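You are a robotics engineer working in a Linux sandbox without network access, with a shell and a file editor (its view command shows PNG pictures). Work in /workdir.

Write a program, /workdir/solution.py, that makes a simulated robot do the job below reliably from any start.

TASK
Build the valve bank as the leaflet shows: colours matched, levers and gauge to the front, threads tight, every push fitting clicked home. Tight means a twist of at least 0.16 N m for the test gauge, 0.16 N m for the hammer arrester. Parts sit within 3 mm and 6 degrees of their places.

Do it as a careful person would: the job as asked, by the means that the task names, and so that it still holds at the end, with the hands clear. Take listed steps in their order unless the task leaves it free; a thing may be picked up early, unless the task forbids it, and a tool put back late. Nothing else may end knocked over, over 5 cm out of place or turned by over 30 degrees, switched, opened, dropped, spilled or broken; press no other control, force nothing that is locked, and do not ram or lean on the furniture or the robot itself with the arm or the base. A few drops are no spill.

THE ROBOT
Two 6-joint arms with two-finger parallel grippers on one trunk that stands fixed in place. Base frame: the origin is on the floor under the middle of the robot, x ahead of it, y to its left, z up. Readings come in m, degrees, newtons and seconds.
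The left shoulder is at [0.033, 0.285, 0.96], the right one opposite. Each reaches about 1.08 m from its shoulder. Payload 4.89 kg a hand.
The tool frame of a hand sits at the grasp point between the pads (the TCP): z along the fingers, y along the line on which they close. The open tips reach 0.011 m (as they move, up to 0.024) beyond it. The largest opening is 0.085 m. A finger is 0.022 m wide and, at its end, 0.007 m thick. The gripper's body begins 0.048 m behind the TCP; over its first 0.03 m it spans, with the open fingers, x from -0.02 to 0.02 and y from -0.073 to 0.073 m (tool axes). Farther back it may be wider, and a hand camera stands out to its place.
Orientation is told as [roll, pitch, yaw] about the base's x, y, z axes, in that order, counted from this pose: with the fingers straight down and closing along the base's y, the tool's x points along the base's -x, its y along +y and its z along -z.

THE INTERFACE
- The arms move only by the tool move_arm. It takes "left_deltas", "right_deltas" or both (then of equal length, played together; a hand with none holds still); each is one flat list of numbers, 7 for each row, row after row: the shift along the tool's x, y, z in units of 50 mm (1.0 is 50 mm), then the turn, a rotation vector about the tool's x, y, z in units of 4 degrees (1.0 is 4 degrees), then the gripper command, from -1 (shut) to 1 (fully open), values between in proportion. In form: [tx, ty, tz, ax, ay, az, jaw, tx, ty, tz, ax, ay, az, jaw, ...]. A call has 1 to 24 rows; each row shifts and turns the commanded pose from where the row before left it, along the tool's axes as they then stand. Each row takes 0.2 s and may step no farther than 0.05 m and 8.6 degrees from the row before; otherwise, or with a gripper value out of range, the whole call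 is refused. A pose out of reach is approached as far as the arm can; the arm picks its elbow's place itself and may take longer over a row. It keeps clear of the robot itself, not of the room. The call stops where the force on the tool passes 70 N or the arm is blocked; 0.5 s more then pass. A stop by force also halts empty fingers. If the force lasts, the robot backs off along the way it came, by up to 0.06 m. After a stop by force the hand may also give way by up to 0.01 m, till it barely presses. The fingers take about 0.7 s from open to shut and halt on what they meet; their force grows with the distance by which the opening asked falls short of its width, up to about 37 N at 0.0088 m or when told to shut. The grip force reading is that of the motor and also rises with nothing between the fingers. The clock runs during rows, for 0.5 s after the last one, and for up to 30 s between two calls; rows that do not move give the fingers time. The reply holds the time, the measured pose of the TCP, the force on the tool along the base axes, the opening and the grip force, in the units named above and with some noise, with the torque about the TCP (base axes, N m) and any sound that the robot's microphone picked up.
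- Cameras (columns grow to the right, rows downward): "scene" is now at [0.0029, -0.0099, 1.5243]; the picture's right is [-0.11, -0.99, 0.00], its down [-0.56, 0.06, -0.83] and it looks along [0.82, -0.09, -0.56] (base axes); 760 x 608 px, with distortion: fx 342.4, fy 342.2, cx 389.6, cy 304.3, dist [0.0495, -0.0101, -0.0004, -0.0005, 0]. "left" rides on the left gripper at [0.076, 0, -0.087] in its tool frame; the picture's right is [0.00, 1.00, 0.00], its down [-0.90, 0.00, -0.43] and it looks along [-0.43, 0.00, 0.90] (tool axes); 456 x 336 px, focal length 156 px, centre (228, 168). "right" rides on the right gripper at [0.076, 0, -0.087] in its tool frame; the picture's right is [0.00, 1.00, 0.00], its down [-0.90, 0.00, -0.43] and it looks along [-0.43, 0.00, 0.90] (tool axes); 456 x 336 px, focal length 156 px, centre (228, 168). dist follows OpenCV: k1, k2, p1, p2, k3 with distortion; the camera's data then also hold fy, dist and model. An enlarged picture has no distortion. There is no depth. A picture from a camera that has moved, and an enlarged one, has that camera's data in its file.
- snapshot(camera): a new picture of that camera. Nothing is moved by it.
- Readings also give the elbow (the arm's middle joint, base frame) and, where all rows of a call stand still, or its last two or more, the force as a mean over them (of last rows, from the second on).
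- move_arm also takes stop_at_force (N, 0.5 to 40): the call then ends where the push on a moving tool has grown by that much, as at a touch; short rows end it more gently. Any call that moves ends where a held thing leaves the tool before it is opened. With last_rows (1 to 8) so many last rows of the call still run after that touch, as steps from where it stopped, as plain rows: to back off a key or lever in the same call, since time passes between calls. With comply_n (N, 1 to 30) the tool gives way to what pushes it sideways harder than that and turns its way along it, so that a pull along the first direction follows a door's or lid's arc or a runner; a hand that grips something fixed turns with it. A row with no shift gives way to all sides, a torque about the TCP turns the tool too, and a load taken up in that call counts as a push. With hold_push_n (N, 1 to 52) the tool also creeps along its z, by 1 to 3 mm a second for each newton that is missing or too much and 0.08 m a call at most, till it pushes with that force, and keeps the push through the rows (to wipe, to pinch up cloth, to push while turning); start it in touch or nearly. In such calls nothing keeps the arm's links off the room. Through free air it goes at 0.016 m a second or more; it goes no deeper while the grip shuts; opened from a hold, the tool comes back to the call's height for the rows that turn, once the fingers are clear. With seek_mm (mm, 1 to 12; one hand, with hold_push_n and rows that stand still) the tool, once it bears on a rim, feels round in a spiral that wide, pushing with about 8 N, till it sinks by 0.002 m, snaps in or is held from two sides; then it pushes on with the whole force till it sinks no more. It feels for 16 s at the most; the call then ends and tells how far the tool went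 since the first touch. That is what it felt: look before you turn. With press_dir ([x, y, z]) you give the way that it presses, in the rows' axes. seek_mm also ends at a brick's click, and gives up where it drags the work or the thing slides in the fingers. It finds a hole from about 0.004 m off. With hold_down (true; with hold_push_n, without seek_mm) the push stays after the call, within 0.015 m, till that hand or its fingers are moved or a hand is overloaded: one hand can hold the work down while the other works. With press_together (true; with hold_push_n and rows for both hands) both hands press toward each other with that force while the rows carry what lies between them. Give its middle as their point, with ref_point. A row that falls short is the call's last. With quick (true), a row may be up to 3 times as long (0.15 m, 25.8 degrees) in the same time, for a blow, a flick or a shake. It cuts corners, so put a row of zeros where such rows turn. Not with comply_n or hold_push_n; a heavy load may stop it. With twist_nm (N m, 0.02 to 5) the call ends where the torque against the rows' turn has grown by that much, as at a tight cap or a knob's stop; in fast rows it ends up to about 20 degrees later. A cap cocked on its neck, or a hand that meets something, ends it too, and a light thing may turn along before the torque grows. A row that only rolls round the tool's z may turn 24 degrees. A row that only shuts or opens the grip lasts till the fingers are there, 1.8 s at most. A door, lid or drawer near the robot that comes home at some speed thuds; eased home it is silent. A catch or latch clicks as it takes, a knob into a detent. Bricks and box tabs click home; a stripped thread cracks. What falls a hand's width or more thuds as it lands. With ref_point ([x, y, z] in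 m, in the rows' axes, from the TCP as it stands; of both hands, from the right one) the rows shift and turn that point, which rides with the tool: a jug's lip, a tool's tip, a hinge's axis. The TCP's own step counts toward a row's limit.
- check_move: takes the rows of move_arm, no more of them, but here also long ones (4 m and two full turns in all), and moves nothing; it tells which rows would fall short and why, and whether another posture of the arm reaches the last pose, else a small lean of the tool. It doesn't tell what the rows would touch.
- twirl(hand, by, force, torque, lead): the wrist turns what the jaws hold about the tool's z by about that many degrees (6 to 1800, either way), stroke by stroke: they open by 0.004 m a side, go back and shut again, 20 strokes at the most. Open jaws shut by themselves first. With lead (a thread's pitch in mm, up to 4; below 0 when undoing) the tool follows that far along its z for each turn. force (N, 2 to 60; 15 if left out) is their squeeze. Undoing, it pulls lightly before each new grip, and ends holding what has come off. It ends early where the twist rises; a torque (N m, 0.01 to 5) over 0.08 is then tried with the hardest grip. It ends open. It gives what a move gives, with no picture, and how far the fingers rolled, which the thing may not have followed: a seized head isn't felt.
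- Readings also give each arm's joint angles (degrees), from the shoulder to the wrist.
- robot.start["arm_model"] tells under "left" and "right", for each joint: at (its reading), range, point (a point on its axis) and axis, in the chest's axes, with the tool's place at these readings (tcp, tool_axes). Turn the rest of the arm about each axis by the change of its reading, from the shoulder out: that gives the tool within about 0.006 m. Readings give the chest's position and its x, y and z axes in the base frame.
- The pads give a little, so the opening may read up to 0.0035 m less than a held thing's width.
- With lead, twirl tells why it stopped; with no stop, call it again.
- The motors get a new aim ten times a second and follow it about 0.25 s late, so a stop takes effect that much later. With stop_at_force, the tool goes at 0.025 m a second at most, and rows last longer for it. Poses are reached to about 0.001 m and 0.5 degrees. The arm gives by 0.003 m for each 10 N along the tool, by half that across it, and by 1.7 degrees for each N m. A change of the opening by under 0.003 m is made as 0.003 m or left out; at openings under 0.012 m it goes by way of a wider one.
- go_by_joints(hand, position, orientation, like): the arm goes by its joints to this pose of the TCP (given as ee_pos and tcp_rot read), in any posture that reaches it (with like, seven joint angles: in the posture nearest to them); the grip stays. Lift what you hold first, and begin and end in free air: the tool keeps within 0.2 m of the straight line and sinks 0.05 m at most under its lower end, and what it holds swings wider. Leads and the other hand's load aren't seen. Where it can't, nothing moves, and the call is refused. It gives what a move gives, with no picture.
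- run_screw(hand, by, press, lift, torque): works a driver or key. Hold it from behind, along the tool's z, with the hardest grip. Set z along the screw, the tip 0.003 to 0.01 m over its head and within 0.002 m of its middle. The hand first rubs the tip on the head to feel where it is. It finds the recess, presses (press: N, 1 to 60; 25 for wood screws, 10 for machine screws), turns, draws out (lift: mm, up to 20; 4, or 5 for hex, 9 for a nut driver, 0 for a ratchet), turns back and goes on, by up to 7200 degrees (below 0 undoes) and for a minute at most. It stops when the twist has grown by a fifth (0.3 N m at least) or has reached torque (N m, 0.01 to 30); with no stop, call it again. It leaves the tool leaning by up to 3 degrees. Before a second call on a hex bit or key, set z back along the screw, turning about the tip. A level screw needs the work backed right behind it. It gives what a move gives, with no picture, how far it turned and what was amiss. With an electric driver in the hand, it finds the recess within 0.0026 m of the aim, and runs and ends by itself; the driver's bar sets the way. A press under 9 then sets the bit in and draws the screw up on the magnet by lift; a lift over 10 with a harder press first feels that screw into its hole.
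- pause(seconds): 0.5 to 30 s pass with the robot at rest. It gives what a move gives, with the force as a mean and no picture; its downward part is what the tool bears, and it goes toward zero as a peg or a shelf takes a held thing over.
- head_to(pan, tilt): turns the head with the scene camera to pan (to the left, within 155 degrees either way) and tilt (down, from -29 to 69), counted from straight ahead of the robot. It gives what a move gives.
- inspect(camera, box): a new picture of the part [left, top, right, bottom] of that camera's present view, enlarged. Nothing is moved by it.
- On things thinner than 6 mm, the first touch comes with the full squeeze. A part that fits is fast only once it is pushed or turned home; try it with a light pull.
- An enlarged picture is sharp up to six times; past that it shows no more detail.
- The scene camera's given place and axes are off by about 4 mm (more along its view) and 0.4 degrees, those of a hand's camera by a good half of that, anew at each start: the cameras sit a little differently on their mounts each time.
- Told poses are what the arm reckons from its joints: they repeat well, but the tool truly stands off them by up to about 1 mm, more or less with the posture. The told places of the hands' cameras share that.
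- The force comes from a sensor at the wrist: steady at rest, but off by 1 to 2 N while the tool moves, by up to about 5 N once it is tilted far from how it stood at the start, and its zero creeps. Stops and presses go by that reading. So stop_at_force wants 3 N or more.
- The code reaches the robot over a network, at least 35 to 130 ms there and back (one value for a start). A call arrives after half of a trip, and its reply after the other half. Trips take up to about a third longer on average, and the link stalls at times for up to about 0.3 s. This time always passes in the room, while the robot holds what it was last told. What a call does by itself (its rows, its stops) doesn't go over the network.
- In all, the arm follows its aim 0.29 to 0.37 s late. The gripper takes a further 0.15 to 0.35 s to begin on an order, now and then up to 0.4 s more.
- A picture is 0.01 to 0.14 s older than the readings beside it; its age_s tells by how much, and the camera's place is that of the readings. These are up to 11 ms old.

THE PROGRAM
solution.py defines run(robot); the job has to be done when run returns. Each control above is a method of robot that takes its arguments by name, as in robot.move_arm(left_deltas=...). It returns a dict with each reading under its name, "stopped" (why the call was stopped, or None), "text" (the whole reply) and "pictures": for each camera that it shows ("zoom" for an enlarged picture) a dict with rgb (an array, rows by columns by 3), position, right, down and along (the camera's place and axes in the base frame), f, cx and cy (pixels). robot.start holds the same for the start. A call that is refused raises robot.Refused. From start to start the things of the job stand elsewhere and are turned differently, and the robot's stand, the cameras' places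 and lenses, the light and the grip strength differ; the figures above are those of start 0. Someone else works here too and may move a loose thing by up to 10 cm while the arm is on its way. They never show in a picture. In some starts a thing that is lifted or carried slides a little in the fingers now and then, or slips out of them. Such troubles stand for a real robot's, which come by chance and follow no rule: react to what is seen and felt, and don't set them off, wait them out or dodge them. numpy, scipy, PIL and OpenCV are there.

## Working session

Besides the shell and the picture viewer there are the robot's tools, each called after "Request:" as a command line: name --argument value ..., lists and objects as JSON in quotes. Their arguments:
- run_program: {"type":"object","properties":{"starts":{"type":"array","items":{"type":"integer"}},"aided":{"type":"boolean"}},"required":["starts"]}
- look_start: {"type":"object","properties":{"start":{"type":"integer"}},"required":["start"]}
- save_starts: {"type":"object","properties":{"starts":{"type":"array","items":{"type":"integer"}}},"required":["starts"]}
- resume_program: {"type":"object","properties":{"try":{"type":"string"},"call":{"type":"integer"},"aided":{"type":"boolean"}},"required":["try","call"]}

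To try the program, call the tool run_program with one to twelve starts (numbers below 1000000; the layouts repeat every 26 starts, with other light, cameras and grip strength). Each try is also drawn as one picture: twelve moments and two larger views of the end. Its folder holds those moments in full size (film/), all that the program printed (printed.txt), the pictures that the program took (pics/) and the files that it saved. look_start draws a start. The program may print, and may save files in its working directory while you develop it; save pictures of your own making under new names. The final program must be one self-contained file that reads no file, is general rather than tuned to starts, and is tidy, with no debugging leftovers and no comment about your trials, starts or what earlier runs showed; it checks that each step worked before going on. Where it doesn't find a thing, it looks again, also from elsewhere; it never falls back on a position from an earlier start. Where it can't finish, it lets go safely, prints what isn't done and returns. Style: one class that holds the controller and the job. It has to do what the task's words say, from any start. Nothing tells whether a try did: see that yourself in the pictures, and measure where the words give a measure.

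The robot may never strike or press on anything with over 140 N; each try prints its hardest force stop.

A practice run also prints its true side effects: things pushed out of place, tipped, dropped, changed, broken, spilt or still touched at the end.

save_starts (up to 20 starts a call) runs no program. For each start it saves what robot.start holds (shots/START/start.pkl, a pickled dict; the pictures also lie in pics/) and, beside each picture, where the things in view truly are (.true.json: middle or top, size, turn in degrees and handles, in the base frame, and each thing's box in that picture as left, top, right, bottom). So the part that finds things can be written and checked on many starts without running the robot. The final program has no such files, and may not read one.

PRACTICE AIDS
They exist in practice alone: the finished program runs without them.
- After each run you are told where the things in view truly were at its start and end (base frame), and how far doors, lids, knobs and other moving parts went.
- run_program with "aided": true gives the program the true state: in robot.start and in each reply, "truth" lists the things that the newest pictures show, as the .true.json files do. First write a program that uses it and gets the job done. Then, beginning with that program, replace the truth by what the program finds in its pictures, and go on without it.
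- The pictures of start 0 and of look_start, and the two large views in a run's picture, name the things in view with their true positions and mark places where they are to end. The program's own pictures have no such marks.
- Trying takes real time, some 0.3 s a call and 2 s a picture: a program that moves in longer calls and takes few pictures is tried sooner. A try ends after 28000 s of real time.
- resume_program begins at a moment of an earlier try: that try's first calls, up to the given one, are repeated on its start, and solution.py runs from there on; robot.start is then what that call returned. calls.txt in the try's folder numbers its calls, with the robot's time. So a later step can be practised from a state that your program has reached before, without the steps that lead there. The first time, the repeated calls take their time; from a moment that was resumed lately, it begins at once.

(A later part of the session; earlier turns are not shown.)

Request:
run_program --starts '[52,53,54,3,4,5,6,7,8,9,10,11]' --aided true

```text
start 52: the program ran to its end; ended at 56 s after 44 calls; force stops 0; side effects: none; picture: runs/017_start52/film.png
truly, at the start (base frame, m): collet cover middle [0.951, -0.226, 0.747], turned 158.0 degrees; collet cover middle [0.825, -0.53, 0.747], turned -129.0 degrees; collet cover middle [0.72, -0.158, 0.747], turned -2.0 degrees; collet cover middle [0.962, -0.3, 0.747], turned 127.0 degrees; red handled valve middle [0.799, 0.338, 0.766], turned 131.0 degrees; red line tube middle [0.758, 0.422, 0.791], turned -92.0 degrees; end stop middle [0.755, -0.288, 0.753], turned -24.0 degrees; blue handled valve middle [0.68, 0.324, 0.782], turned -92.0 degrees; blue line tube middle [0.898, 0.418, 0.791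], turned -92.0 degrees; end stop middle [0.657, -0.342, 0.753], turned -104.0 degrees; green handled valve middle [0.89, 0.318, 0.782], turned -92.0 degrees; green line tube middle [0.688, 0.424, 0.791], turned -92.0 degrees; end stop middle [0.703, -0.077, 0.753], turned 7.0 degrees; yellow handled valve middle [0.75, 0.322, 0.782], turned -92.0 degrees; yellow line tube middle [0.828, 0.42, 0.791], turned -92.0 degrees; end stop middle [0.751, -0.219, 0.753], turned -35.0 degrees
truly, at the end (base frame, m): collet cover middle [0.951, -0.226, 0.747], turned 158.0 degrees; collet cover middle [0.825, -0.53, 0.747], turned -129.0 degrees; collet cover middle [0.72, -0.158, 0.747], turned -2.0 degrees; collet cover middle [0.962, -0.3, 0.747], turned 127.0 degrees; red handled valve middle [0.799, 0.338, 0.766], turned 131.0 degrees; red line tube middle [0.758, 0.422, 0.791], turned -92.0 degrees; end stop middle [0.755, -0.288, 0.753], turned -24.0 degrees; blue handled valve middle [0.68, 0.324, 0.782], turned -92.0 degrees; blue line tube middle [0.898, 0.418, 0.791], turned -92.0 degrees; end stop middle [0.657, -0.342, 0.753], turned -104.0 degrees; green handled valve middle [0.89, 0.318, 0.782], turned -92.0 degrees; green line tube middle [0.688, 0.424, 0.791], turned -92.0 degrees; end stop middle [0.703, -0.077, 0.753], turned 7.0 degrees; yellow handled valve middle [0.75, 0.322, 0.782], turned -92.0 degrees; yellow line tube middle [0.828, 0.42, 0.791], turned -92.0 degrees; end stop middle [0.751, -0.219, 0.753], turned -35.0 degrees

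start 53: the program ran to its end; ended at 70 s after 48 calls; force stops 0; side effects: none; picture: runs/017_start53/film.png
truly, at the start (base frame, m): collet cover middle [0.701, -0.078, 0.747], turned -138.0 degrees; collet cover middle [0.682, -0.417, 0.747], turned -148.0 degrees; collet cover middle [0.682, -0.364, 0.747], turned 66.0 degrees; collet cover middle [0.783, -0.519, 0.747], turned 31.0 degrees; red handled valve middle [0.838, 0.302, 0.782], turned -87.0 degrees; red line tube middle [0.768, 0.398, 0.791], turned -87.0 degrees; end stop middle [0.789, -0.296, 0.753], turned 30.0 degrees; blue handled valve middle [0.633, 0.308, 0.752], turned 79.0 degrees; blue line tube middle [0.907, 0.406, 0.791], turned -87.0 degrees; end stop middle [0.734, -0.287, 0.753], turned -139.0 degrees; green handled valve middle [0.901, 0.335, 0.766], turned 100.0 degrees; green line tube middle [0.698, 0.393, 0.791], turned -87.0 degrees; end stop middle [0.775, -0.38, 0.753], turned -7.0 degrees; yellow handled valve middle [0.768, 0.297, 0.782], turned -87.0 degrees; yellow line tube middle [0.837, 0.402, 0.791], turned -87.0 degrees; end stop middle [0.721, -0.171, 0.753], turned -117.0 degrees
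truly, at the end (base frame, m): collet cover middle [0.701, -0.078, 0.747], turned -138.0 degrees; collet cover middle [0.682, -0.417, 0.747], turned -148.0 degrees; collet cover middle [0.682, -0.364, 0.747], turned 66.0 degrees; collet cover middle [0.783, -0.519, 0.747], turned 31.0 degrees; red handled valve middle [0.838, 0.302, 0.782], turned -87.0 degrees; red line tube middle [0.768, 0.398, 0.791], turned -87.0 degrees; end stop middle [0.789, -0.296, 0.753], turned 30.0 degrees; blue handled valve middle [0.633, 0.308, 0.752], turned 79.0 degrees; blue line tube middle [0.907, 0.406, 0.791], turned -87.0 degrees; end stop middle [0.734, -0.287, 0.753], turned -139.0 degrees; green handled valve middle [0.901, 0.335, 0.766], turned 100.0 degrees; green line tube middle [0.698, 0.393, 0.791], turned -87.0 degrees; end stop middle [0.775, -0.38, 0.753], turned -7.0 degrees; yellow handled valve middle [0.768, 0.297, 0.782], turned -87.0 degrees; yellow line tube middle [0.837, 0.402, 0.791], turned -87.0 degrees; end stop middle [0.721, -0.171, 0.753], turned -117.0 degrees

start 54: the program ran to its end; ended at 53 s after 40 calls; force stops 0; side effects: none; picture: runs/017_start54/film.png
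truly, at the start (base frame, m): collet cover middle [0.705, -0.173, 0.747], turned -89.0 degrees; collet cover middle [0.772, -0.394, 0.747], turned -29.0 degrees; collet cover middle [0.75, -0.261, 0.747], turned -43.0 degrees; collet cover middle [0.748, -0.189, 0.747], turned -172.0 degrees; red handled valve middle [0.888, 0.421, 0.782], turned -82.0 degrees; red line tube middle [0.809, 0.511, 0.791], turned -82.0 degrees; end stop middle [0.924, -0.135, 0.753], turned -125.0 degrees; blue handled valve middle [0.749, 0.401, 0.782], turned -82.0 degrees; blue line tube middle [0.948, 0.531, 0.791], turned -82.0 degrees; end stop middle [0.964, -0.187, 0.753], turned 28.0 degrees; green handled valve middle [0.957, 0.432, 0.782], turned -82.0 degrees; green line tube middle [0.74, 0.501, 0.791], turned -82.0 degrees; end stop middle [0.942, 0.041, 0.753], turned -100.0 degrees; yellow handled valve middle [0.818, 0.411, 0.782], turned -82.0 degrees; yellow line tube middle [0.878, 0.521, 0.791], turned -82.0 degrees; end stop middle [0.708, -0.452, 0.753], turned -36.0 degrees
truly, at the end (base frame, m): collet cover middle [0.705, -0.173, 0.747], turned -89.0 degrees; collet cover middle [0.772, -0.394, 0.747], turned -29.0 degrees; collet cover middle [0.75, -0.261, 0.747], turned -43.0 degrees; collet cover middle [0.748, -0.189, 0.747], turned -172.0 degrees; red handled valve middle [0.888, 0.421, 0.782], turned -82.0 degrees; red line tube middle [0.809, 0.511, 0.791], turned -82.0 degrees; end stop middle [0.924, -0.135, 0.753], turned -125.0 degrees; blue handled valve middle [0.749, 0.401, 0.782], turned -82.0 degrees; blue line tube middle [0.948, 0.531, 0.791], turned -82.0 degrees; end stop middle [0.964, -0.187, 0.753], turned 28.0 degrees; green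 handled valve middle [0.957, 0.432, 0.782], turned -82.0 degrees; green line tube middle [0.74, 0.501, 0.791], turned -82.0 degrees; end stop middle [0.942, 0.041, 0.753], turned -100.0 degrees; yellow handled valve middle [0.818, 0.411, 0.782], turned -82.0 degrees; yellow line tube middle [0.878, 0.521, 0.791], turned -82.0 degrees; end stop middle [0.708, -0.452, 0.753], turned -36.0 degrees

start 3: the program ran to its end; ended at 70 s after 48 calls; force stops 0; side effects: none; picture: runs/017_start3/film.png
truly, at the start (base frame, m): collet cover middle [0.88, -0.601, 0.747], turned -18.0 degrees; collet cover middle [0.923, -0.146, 0.747], turned 125.0 degrees; collet cover middle [0.66, -0.531, 0.747], turned -174.0 degrees; collet cover middle [0.65, -0.271, 0.747], turned -120.0 degrees; red handled valve middle [0.936, 0.178, 0.782], turned -91.0 degrees; red line tube middle [0.873, 0.279, 0.791], turned -91.0 degrees; end stop middle [1.003, -0.407, 0.753], turned 158.0 degrees; blue handled valve middle [0.743, 0.159, 0.759], turned -148.0 degrees; blue line tube middle [1.012, 0.276, 0.791], turned -91.0 degrees; end stop middle [0.705, -0.599, 0.753], turned 20.0 degrees; green handled valve middle [0.986, 0.155, 0.766], turned -159.0 degrees; green line tube middle [0.803, 0.28, 0.791], turned -91.0 degrees; end stop middle [0.941, -0.589, 0.753], turned -110.0 degrees; yellow handled valve middle [0.866, 0.179, 0.782], turned -91.0 degrees; yellow line tube middle [0.943, 0.277, 0.791], turned -91.0 degrees; end stop middle [0.863, -0.382, 0.753], turned 91.0 degrees
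truly, at the end (base frame, m): collet cover middle [0.88, -0.601, 0.747], turned -18.0 degrees; collet cover middle [0.923, -0.146, 0.747], turned 125.0 degrees; collet cover middle [0.66, -0.531, 0.747], turned -174.0 degrees; collet cover middle [0.65, -0.271, 0.747], turned -120.0 degrees; red handled valve middle [0.936, 0.178, 0.782], turned -91.0 degrees; red line tube middle [0.873, 0.279, 0.791], turned -91.0 degrees; end stop middle [1.003, -0.407, 0.753], turned 158.0 degrees; blue handled valve middle [0.743, 0.159, 0.759], turned -148.0 degrees; blue line tube middle [1.012, 0.276, 0.791], turned -91.0 degrees; end stop middle [0.705, -0.599, 0.753], turned 20.0 degrees; green handled valve middle [0.986, 0.155, 0.766], turned -159.0 degrees; green line tube middle [0.803, 0.28, 0.791], turned -91.0 degrees; end stop middle [0.941, -0.589, 0.753], turned -110.0 degrees; yellow handled valve middle [0.866, 0.179, 0.782], turned -91.0 degrees; yellow line tube middle [0.943, 0.277, 0.791], turned -91.0 degrees; end stop middle [0.863, -0.382, 0.753], turned 91.0 degrees

start 4: the program ran to its end; ended at 68 s after 44 calls; force stops 0; side effects: none; picture: runs/017_start4/film.png
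truly, at the start (base frame, m): collet cover middle [0.716, -0.275, 0.747], turned -46.0 degrees; collet cover middle [0.764, -0.625, 0.747], turned 51.0 degrees; collet cover middle [0.651, -0.485, 0.747], turned -167.0 degrees; collet cover middle [0.667, -0.067, 0.747], turned 28.0 degrees; red handled valve middle [0.937, 0.202, 0.782], turned -87.0 degrees; red line tube middle [0.867, 0.299, 0.791], turned -87.0 degrees; end stop middle [0.957, -0.163, 0.753], turned 163.0 degrees; blue handled valve middle [0.768, 0.203, 0.766], turned 148.0 degrees; blue line tube middle [1.007, 0.306, 0.791], turned -87.0 degrees; green handled valve middle [1.007, 0.206, 0.782], turned -87.0 degrees; green line tube middle [0.798, 0.296, 0.791], turned -87.0 degrees; end stop middle [0.752, -0.37, 0.753], turned 164.0 degrees; yellow handled valve middle [0.867, 0.199, 0.782], turned -87.0 degrees; yellow line tube middle [0.937, 0.302, 0.791], turned -87.0 degrees; end stop middle [0.756, -0.5, 0.753], turned -47.0 degrees; test gauge middle [0.894, -0.338, 0.751], turned -176.0 degrees
truly, at the end (base frame, m): collet cover middle [0.716, -0.275, 0.747], turned -46.0 degrees; collet cover middle [0.764, -0.625, 0.747], turned 51.0 degrees; collet cover middle [0.651, -0.485, 0.747], turned -167.0 degrees; collet cover middle [0.667, -0.067, 0.747], turned 28.0 degrees; red handled valve middle [0.937, 0.202, 0.782], turned -87.0 degrees; red line tube middle [0.867, 0.299, 0.791], turned -87.0 degrees; end stop middle [0.957, -0.163, 0.753], turned 163.0 degrees; blue handled valve middle [0.768, 0.203, 0.766], turned 148.0 degrees; blue line tube middle [1.007, 0.306, 0.791], turned -87.0 degrees; end stop middle [0.931, -0.5, 0.753], turned -138.0 degrees; green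 handled valve middle [1.007, 0.206, 0.782], turned -87.0 degrees; green line tube middle [0.798, 0.296, 0.791], turned -87.0 degrees; end stop middle [0.752, -0.37, 0.753], turned 164.0 degrees; yellow handled valve middle [0.867, 0.199, 0.782], turned -87.0 degrees; yellow line tube middle [0.937, 0.302, 0.791], turned -87.0 degrees; end stop middle [0.756, -0.5, 0.753], turned -47.0 degrees

start 5: the program ran to its end; ended at 57 s after 44 calls; force stops 0; side effects: none; picture: runs/017_start5/film.png
truly, at the start (base frame, m): collet cover middle [0.718, -0.315, 0.747], turned 50.0 degrees; collet cover middle [0.727, 0.088, 0.747], turned -103.0 degrees; collet cover middle [0.91, -0.306, 0.747], turned 83.0 degrees; collet cover middle [0.666, -0.134, 0.747], turned -40.0 degrees; red handled valve middle [0.846, 0.359, 0.782], turned -102.0 degrees; red line tube middle [0.803, 0.47, 0.791], turned -102.0 degrees; end stop middle [0.896, -0.094, 0.753], turned -163.0 degrees; blue handled valve middle [0.664, 0.404, 0.755], turned 175.0 degrees; blue line tube middle [0.941, 0.441, 0.791], turned -102.0 degrees; end stop middle [0.747, -0.384, 0.753], turned 160.0 degrees; green handled valve middle [0.915, 0.345, 0.782], turned -102.0 degrees; green line tube middle [0.735, 0.484, 0.791], turned -102.0 degrees; end stop middle [0.68, -0.208, 0.753], turned -67.0 degrees; yellow handled valve middle [0.778, 0.373, 0.782], turned -102.0 degrees; yellow line tube middle [0.872, 0.456, 0.791], turned -102.0 degrees; end stop middle [0.73, -0.26, 0.753], turned 108.0 degrees
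truly, at the end (base frame, m): collet cover middle [0.718, -0.315, 0.747], turned 50.0 degrees; collet cover middle [0.727, 0.088, 0.747], turned -103.0 degrees; collet cover middle [0.91, -0.306, 0.747], turned 83.0 degrees; collet cover middle [0.666, -0.134, 0.747], turned -40.0 degrees; red handled valve middle [0.846, 0.359, 0.782], turned -102.0 degrees; red line tube middle [0.803, 0.47, 0.791], turned -102.0 degrees; end stop middle [0.896, -0.094, 0.753], turned -163.0 degrees; blue handled valve middle [0.664, 0.404, 0.755], turned 175.0 degrees; blue line tube middle [0.941, 0.441, 0.791], turned -102.0 degrees; end stop middle [0.747, -0.384, 0.753], turned 160.0 degrees; green handled valve middle [0.915, 0.345, 0.782], turned -102.0 degrees; green line tube middle [0.735, 0.484, 0.791], turned -102.0 degrees; end stop middle [0.68, -0.208, 0.753], turned -67.0 degrees; yellow handled valve middle [0.778, 0.373, 0.782], turned -102.0 degrees; yellow line tube middle [0.872, 0.456, 0.791], turned -102.0 degrees; end stop middle [0.73, -0.26, 0.753], turned 108.0 degrees

start 6: the program ran to its end; ended at 80 s after 52 calls; force stops 0; side effects: none; picture: runs/017_start6/film.png
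truly, at the start (base frame, m): collet cover middle [0.916, -0.237, 0.747], turned 48.0 degrees; collet cover middle [0.946, -0.562, 0.747], turned 2.0 degrees; collet cover middle [0.96, -0.389, 0.747], turned -102.0 degrees; collet cover middle [0.942, -0.014, 0.747], turned -48.0 degrees; red handled valve middle [0.932, 0.256, 0.782], turned -99.0 degrees; red line tube middle [0.884, 0.365, 0.791], turned -99.0 degrees; end stop middle [0.716, -0.093, 0.753], turned 127.0 degrees; blue handled valve middle [0.648, 0.213, 0.752], turned 8.0 degrees; blue line tube middle [1.023, 0.343, 0.791], turned -99.0 degrees; end stop middle [0.768, -0.442, 0.753], turned -51.0 degrees; green handled valve middle [0.971, 0.248, 0.766], turned 146.0 degrees; green line tube middle [0.815, 0.376, 0.791], turned -99.0 degrees; end stop middle [0.73, -0.579, 0.753], turned -48.0 degrees; yellow handled valve middle [0.843, 0.241, 0.766], turned -158.0 degrees; yellow line tube middle [0.953, 0.354, 0.791], turned -99.0 degrees; end stop middle [0.705, -0.196, 0.753], turned -155.0 degrees
truly, at the end (base frame, m): collet cover middle [0.916, -0.237, 0.747], turned 48.0 degrees; collet cover middle [0.946, -0.562, 0.747], turned 2.0 degrees; collet cover middle [0.96, -0.389, 0.747], turned -102.0 degrees; collet cover middle [0.942, -0.014, 0.747], turned -48.0 degrees; red handled valve middle [0.932, 0.256, 0.782], turned -99.0 degrees; red line tube middle [0.884, 0.365, 0.791], turned -99.0 degrees; end stop middle [0.716, -0.093, 0.753], turned 127.0 degrees; blue handled valve middle [0.648, 0.213, 0.752], turned 8.0 degrees; blue line tube middle [1.023, 0.343, 0.791], turned -99.0 degrees; end stop middle [0.768, -0.442, 0.753], turned -51.0 degrees; green handled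 valve middle [0.971, 0.248, 0.766], turned 146.0 degrees; green line tube middle [0.815, 0.376, 0.791], turned -99.0 degrees; end stop middle [0.73, -0.579, 0.753], turned -48.0 degrees; yellow handled valve middle [0.843, 0.241, 0.766], turned -158.0 degrees; yellow line tube middle [0.953, 0.354, 0.791], turned -99.0 degrees; end stop middle [0.705, -0.196, 0.753], turned -155.0 degrees

start 7: the program ran to its end; ended at 59 s after 44 calls; force stops 0; side effects: none; picture: runs/017_start7/film.png
truly, at the start (base frame, m): collet cover middle [0.807, -0.522, 0.747], turned -172.0 degrees; collet cover middle [0.972, -0.281, 0.747], turned -106.0 degrees; collet cover middle [0.677, -0.247, 0.747], turned 15.0 degrees; collet cover middle [0.93, -0.092, 0.747], turned -21.0 degrees; red handled valve middle [0.845, 0.206, 0.782], turned -98.0 degrees; red line tube middle [0.794, 0.314, 0.791], turned -98.0 degrees; end stop middle [0.914, -0.302, 0.753], turned -24.0 degrees; blue handled valve middle [0.706, 0.225, 0.782], turned -98.0 degrees; blue line tube middle [0.933, 0.295, 0.791], turned -98.0 degrees; end stop middle [0.673, -0.189, 0.753], turned -93.0 degrees; green handled valve middle [0.914, 0.197, 0.782], turned -98.0 degrees; green line tube middle [0.725, 0.324, 0.791], turned -98.0 degrees; end stop middle [0.679, -0.142, 0.753], turned 132.0 degrees; yellow handled valve middle [0.754, 0.192, 0.766], turned -156.0 degrees; yellow line tube middle [0.864, 0.305, 0.791], turned -98.0 degrees; end stop middle [1.0, -0.365, 0.753], turned -147.0 degrees
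truly, at the end (base frame, m): collet cover middle [0.807, -0.522, 0.747], turned -172.0 degrees; collet cover middle [0.972, -0.281, 0.747], turned -106.0 degrees; collet cover middle [0.677, -0.247, 0.747], turned 15.0 degrees; collet cover middle [0.93, -0.092, 0.747], turned -21.0 degrees; red handled valve middle [0.845, 0.206, 0.782], turned -98.0 degrees; red line tube middle [0.794, 0.314, 0.791], turned -98.0 degrees; end stop middle [0.914, -0.302, 0.753], turned -24.0 degrees; blue handled valve middle [0.706, 0.225, 0.782], turned -98.0 degrees; blue line tube middle [0.933, 0.295, 0.791], turned -98.0 degrees; end stop middle [0.673, -0.189, 0.753], turned -93.0 degrees; green handled valve middle [0.914, 0.197, 0.782], turned -98.0 degrees; green line tube middle [0.725, 0.324, 0.791], turned -98.0 degrees; end stop middle [0.679, -0.142, 0.753], turned 132.0 degrees; yellow handled valve middle [0.754, 0.192, 0.766], turned -156.0 degrees; yellow line tube middle [0.864, 0.305, 0.791], turned -98.0 degrees; end stop middle [1.0, -0.365, 0.753], turned -147.0 degrees

start 8: the program ran to its end; ended at 73 s after 48 calls; force stops 0; side effects: none; picture: runs/017_start8/film.png
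truly, at the start (base frame, m): collet cover middle [0.714, 0.062, 0.747], turned 106.0 degrees; collet cover middle [0.697, -0.239, 0.747], turned 79.0 degrees; collet cover middle [0.978, -0.055, 0.747], turned 113.0 degrees; collet cover middle [0.853, -0.156, 0.747], turned -77.0 degrees; red handled valve middle [0.942, 0.401, 0.782], turned -85.0 degrees; red line tube middle [0.869, 0.495, 0.791], turned -85.0 degrees; end stop middle [0.939, -0.21, 0.753], turned -9.0 degrees; blue handled valve middle [0.671, 0.358, 0.752], turned -170.0 degrees; blue line tube middle [1.008, 0.507, 0.791], turned -85.0 degrees; end stop middle [0.735, -0.344, 0.753], turned -7.0 degrees; green handled valve middle [1.011, 0.407, 0.782], turned -85.0 degrees; green line tube middle [0.799, 0.49, 0.791], turned -85.0 degrees; end stop middle [0.671, -0.441, 0.753], turned 22.0 degrees; yellow handled valve middle [0.897, 0.372, 0.766], turned -46.0 degrees; yellow line tube middle [0.939, 0.501, 0.791], turned -85.0 degrees; end stop middle [0.709, -0.04, 0.753], turned -72.0 degrees
truly, at the end (base frame, m): collet cover middle [0.714, 0.062, 0.747], turned 106.0 degrees; collet cover middle [0.697, -0.239, 0.747], turned 79.0 degrees; collet cover middle [0.978, -0.055, 0.747], turned 113.0 degrees; collet cover middle [0.853, -0.156, 0.747], turned -77.0 degrees; red handled valve middle [0.942, 0.401, 0.782], turned -85.0 degrees; red line tube middle [0.869, 0.495, 0.791], turned -85.0 degrees; end stop middle [0.939, -0.21, 0.753], turned -9.0 degrees; blue handled valve middle [0.671, 0.358, 0.752], turned -170.0 degrees; end stop middle [0.735, -0.344, 0.753], turned -7.0 degrees; green handled valve middle [1.011, 0.407, 0.782], turned -85.0 degrees; green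 line tube middle [0.799, 0.49, 0.791], turned -85.0 degrees; end stop middle [0.671, -0.441, 0.753], turned 22.0 degrees; yellow handled valve middle [0.897, 0.372, 0.766], turned -46.0 degrees; end stop middle [0.709, -0.04, 0.753], turned -72.0 degrees; test gauge middle [0.811, -0.346, 0.764], turned -100.0 degrees; hammer arrester middle [0.734, 0.031, 0.755], turned -90.0 degrees

start 9: the program ran to its end; ended at 62 s after 44 calls; force stops 0; side effects: none; picture: runs/017_start9/film.png
truly, at the start (base frame, m): collet cover middle [0.776, -0.311, 0.747], turned -70.0 degrees; collet cover middle [0.678, 0.001, 0.747], turned 6.0 degrees; collet cover middle [0.727, -0.389, 0.747], turned 65.0 degrees; collet cover middle [0.799, -0.449, 0.747], turned 90.0 degrees; red handled valve middle [0.906, 0.307, 0.782], turned -9.0 degrees; red line tube middle [0.869, 0.408, 0.791], turned -101.0 degrees; end stop middle [0.729, -0.458, 0.753], turned -63.0 degrees; blue handled valve middle [0.777, 0.324, 0.782], turned -101.0 degrees; blue line tube middle [1.007, 0.382, 0.791], turned -101.0 degrees; end stop middle [0.926, -0.218, 0.753], turned 90.0 degrees; green handled valve middle [0.964, 0.303, 0.766], turned 137.0 degrees; green line tube middle [0.8, 0.421, 0.791], turned -101.0 degrees; end stop middle [0.666, -0.132, 0.753], turned 172.0 degrees; yellow handled valve middle [0.845, 0.311, 0.782], turned -101.0 degrees; yellow line tube middle [0.938, 0.395, 0.791], turned -101.0 degrees; end stop middle [0.961, -0.26, 0.753], turned 87.0 degrees
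truly, at the end (base frame, m): collet cover middle [0.776, -0.311, 0.747], turned -70.0 degrees; collet cover middle [0.678, 0.001, 0.747], turned 6.0 degrees; collet cover middle [0.727, -0.389, 0.747], turned 65.0 degrees; collet cover middle [0.799, -0.449, 0.747], turned 90.0 degrees; red handled valve middle [0.906, 0.307, 0.782], turned -9.0 degrees; red line tube middle [0.869, 0.408, 0.791], turned -101.0 degrees; end stop middle [0.729, -0.458, 0.753], turned -63.0 degrees; blue handled valve middle [0.777, 0.324, 0.782], turned -101.0 degrees; blue line tube middle [1.007, 0.382, 0.791], turned -101.0 degrees; end stop middle [0.926, -0.218, 0.753], turned 90.0 degrees; green handled valve middle [0.964, 0.303, 0.766], turned 137.0 degrees; green line tube middle [0.8, 0.421, 0.791], turned -101.0 degrees; end stop middle [0.666, -0.132, 0.753], turned 172.0 degrees; yellow handled valve middle [0.845, 0.311, 0.782], turned -101.0 degrees; yellow line tube middle [0.938, 0.395, 0.791], turned -101.0 degrees; end stop middle [0.961, -0.26, 0.753], turned 87.0 degrees

start 10: the program ran to its end; ended at 59 s after 44 calls; force stops 0; side effects: none; picture: runs/017_start10/film.png
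truly, at the start (base frame, m): collet cover middle [0.716, -0.21, 0.747], turned 70.0 degrees; collet cover middle [0.695, -0.419, 0.747], turned 55.0 degrees; collet cover middle [0.899, -0.279, 0.747], turned 137.0 degrees; collet cover middle [0.682, -0.358, 0.747], turned -147.0 degrees; red handled valve middle [0.915, 0.162, 0.782], turned -91.0 degrees; red line tube middle [0.851, 0.262, 0.791], turned -91.0 degrees; end stop middle [0.75, -0.549, 0.753], turned -68.0 degrees; blue handled valve middle [0.745, 0.166, 0.766], turned 61.0 degrees; blue line tube middle [0.991, 0.261, 0.791], turned -91.0 degrees; end stop middle [0.81, -0.6, 0.753], turned -38.0 degrees; green handled valve middle [0.985, 0.161, 0.782], turned -91.0 degrees; green line tube middle [0.781, 0.263, 0.791], turned -91.0 degrees; end stop middle [0.769, -0.36, 0.753], turned -146.0 degrees; yellow handled valve middle [0.836, 0.157, 0.782], turned 115.0 degrees; yellow line tube middle [0.921, 0.262, 0.791], turned -91.0 degrees; end stop middle [0.689, -0.27, 0.753], turned 47.0 degrees
truly, at the end (base frame, m): collet cover middle [0.716, -0.21, 0.747], turned 70.0 degrees; collet cover middle [0.695, -0.419, 0.747], turned 55.0 degrees; collet cover middle [0.899, -0.279, 0.747], turned 137.0 degrees; collet cover middle [0.682, -0.358, 0.747], turned -147.0 degrees; red handled valve middle [0.915, 0.162, 0.782], turned -91.0 degrees; red line tube middle [0.851, 0.262, 0.791], turned -91.0 degrees; end stop middle [0.75, -0.549, 0.753], turned -68.0 degrees; blue handled valve middle [0.745, 0.166, 0.766], turned 61.0 degrees; blue line tube middle [0.991, 0.261, 0.791], turned -91.0 degrees; end stop middle [0.81, -0.6, 0.753], turned -38.0 degrees; green handled valve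 middle [0.985, 0.161, 0.782], turned -91.0 degrees; green line tube middle [0.781, 0.263, 0.791], turned -91.0 degrees; end stop middle [0.769, -0.36, 0.753], turned -146.0 degrees; yellow handled valve middle [0.836, 0.157, 0.782], turned 115.0 degrees; yellow line tube middle [0.921, 0.262, 0.791], turned -91.0 degrees; end stop middle [0.689, -0.27, 0.753], turned 47.0 degrees

start 11: the program ran to its end; ended at 63 s after 44 calls; force stops 0; side effects: none; picture: runs/017_start11/film.png
truly, at the start (base frame, m): collet cover middle [0.799, -0.335, 0.747], turned -8.0 degrees; collet cover middle [0.667, -0.525, 0.747], turned 93.0 degrees; collet cover middle [0.739, -0.328, 0.747], turned -45.0 degrees; collet cover middle [0.924, -0.113, 0.747], turned -54.0 degrees; red handled valve middle [0.9, 0.308, 0.782], turned -85.0 degrees; red line tube middle [0.827, 0.402, 0.791], turned -85.0 degrees; end stop middle [0.997, -0.322, 0.753], turned 114.0 degrees; blue handled valve middle [0.755, 0.27, 0.766], turned 8.0 degrees; blue line tube middle [0.967, 0.414, 0.791], turned -85.0 degrees; end stop middle [0.724, -0.031, 0.753], turned 56.0 degrees; green handled valve middle [0.97, 0.314, 0.782], turned -85.0 degrees; green line tube middle [0.758, 0.396, 0.791], turned -85.0 degrees; end stop middle [0.947, -0.443, 0.753], turned -163.0 degrees; yellow handled valve middle [0.831, 0.302, 0.782], turned -85.0 degrees; yellow line tube middle [0.897, 0.408, 0.791], turned -85.0 degrees; end stop middle [0.665, -0.082, 0.753], turned -178.0 degrees
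truly, at the end (base frame, m): collet cover middle [0.799, -0.335, 0.747], turned -8.0 degrees; collet cover middle [0.667, -0.525, 0.747], turned 93.0 degrees; collet cover middle [0.739, -0.328, 0.747], turned -45.0 degrees; collet cover middle [0.924, -0.113, 0.747], turned -54.0 degrees; red handled valve middle [0.9, 0.308, 0.782], turned -85.0 degrees; red line tube middle [0.827, 0.402, 0.791], turned -85.0 degrees; end stop middle [0.997, -0.322, 0.753], turned 114.0 degrees; blue handled valve middle [0.755, 0.27, 0.766], turned 8.0 degrees; blue line tube middle [0.967, 0.414, 0.791], turned -85.0 degrees; end stop middle [0.724, -0.031, 0.753], turned 56.0 degrees; green handled valve middle [0.97, 0.314, 0.782], turned -85.0 degrees; green line tube middle [0.758, 0.396, 0.791], turned -85.0 degrees; end stop middle [0.947, -0.443, 0.753], turned -163.0 degrees; yellow handled valve middle [0.831, 0.302, 0.782], turned -85.0 degrees; yellow line tube middle [0.897, 0.408, 0.791], turned -85.0 degrees; end stop middle [0.665, -0.082, 0.753], turned -178.0 degrees
```

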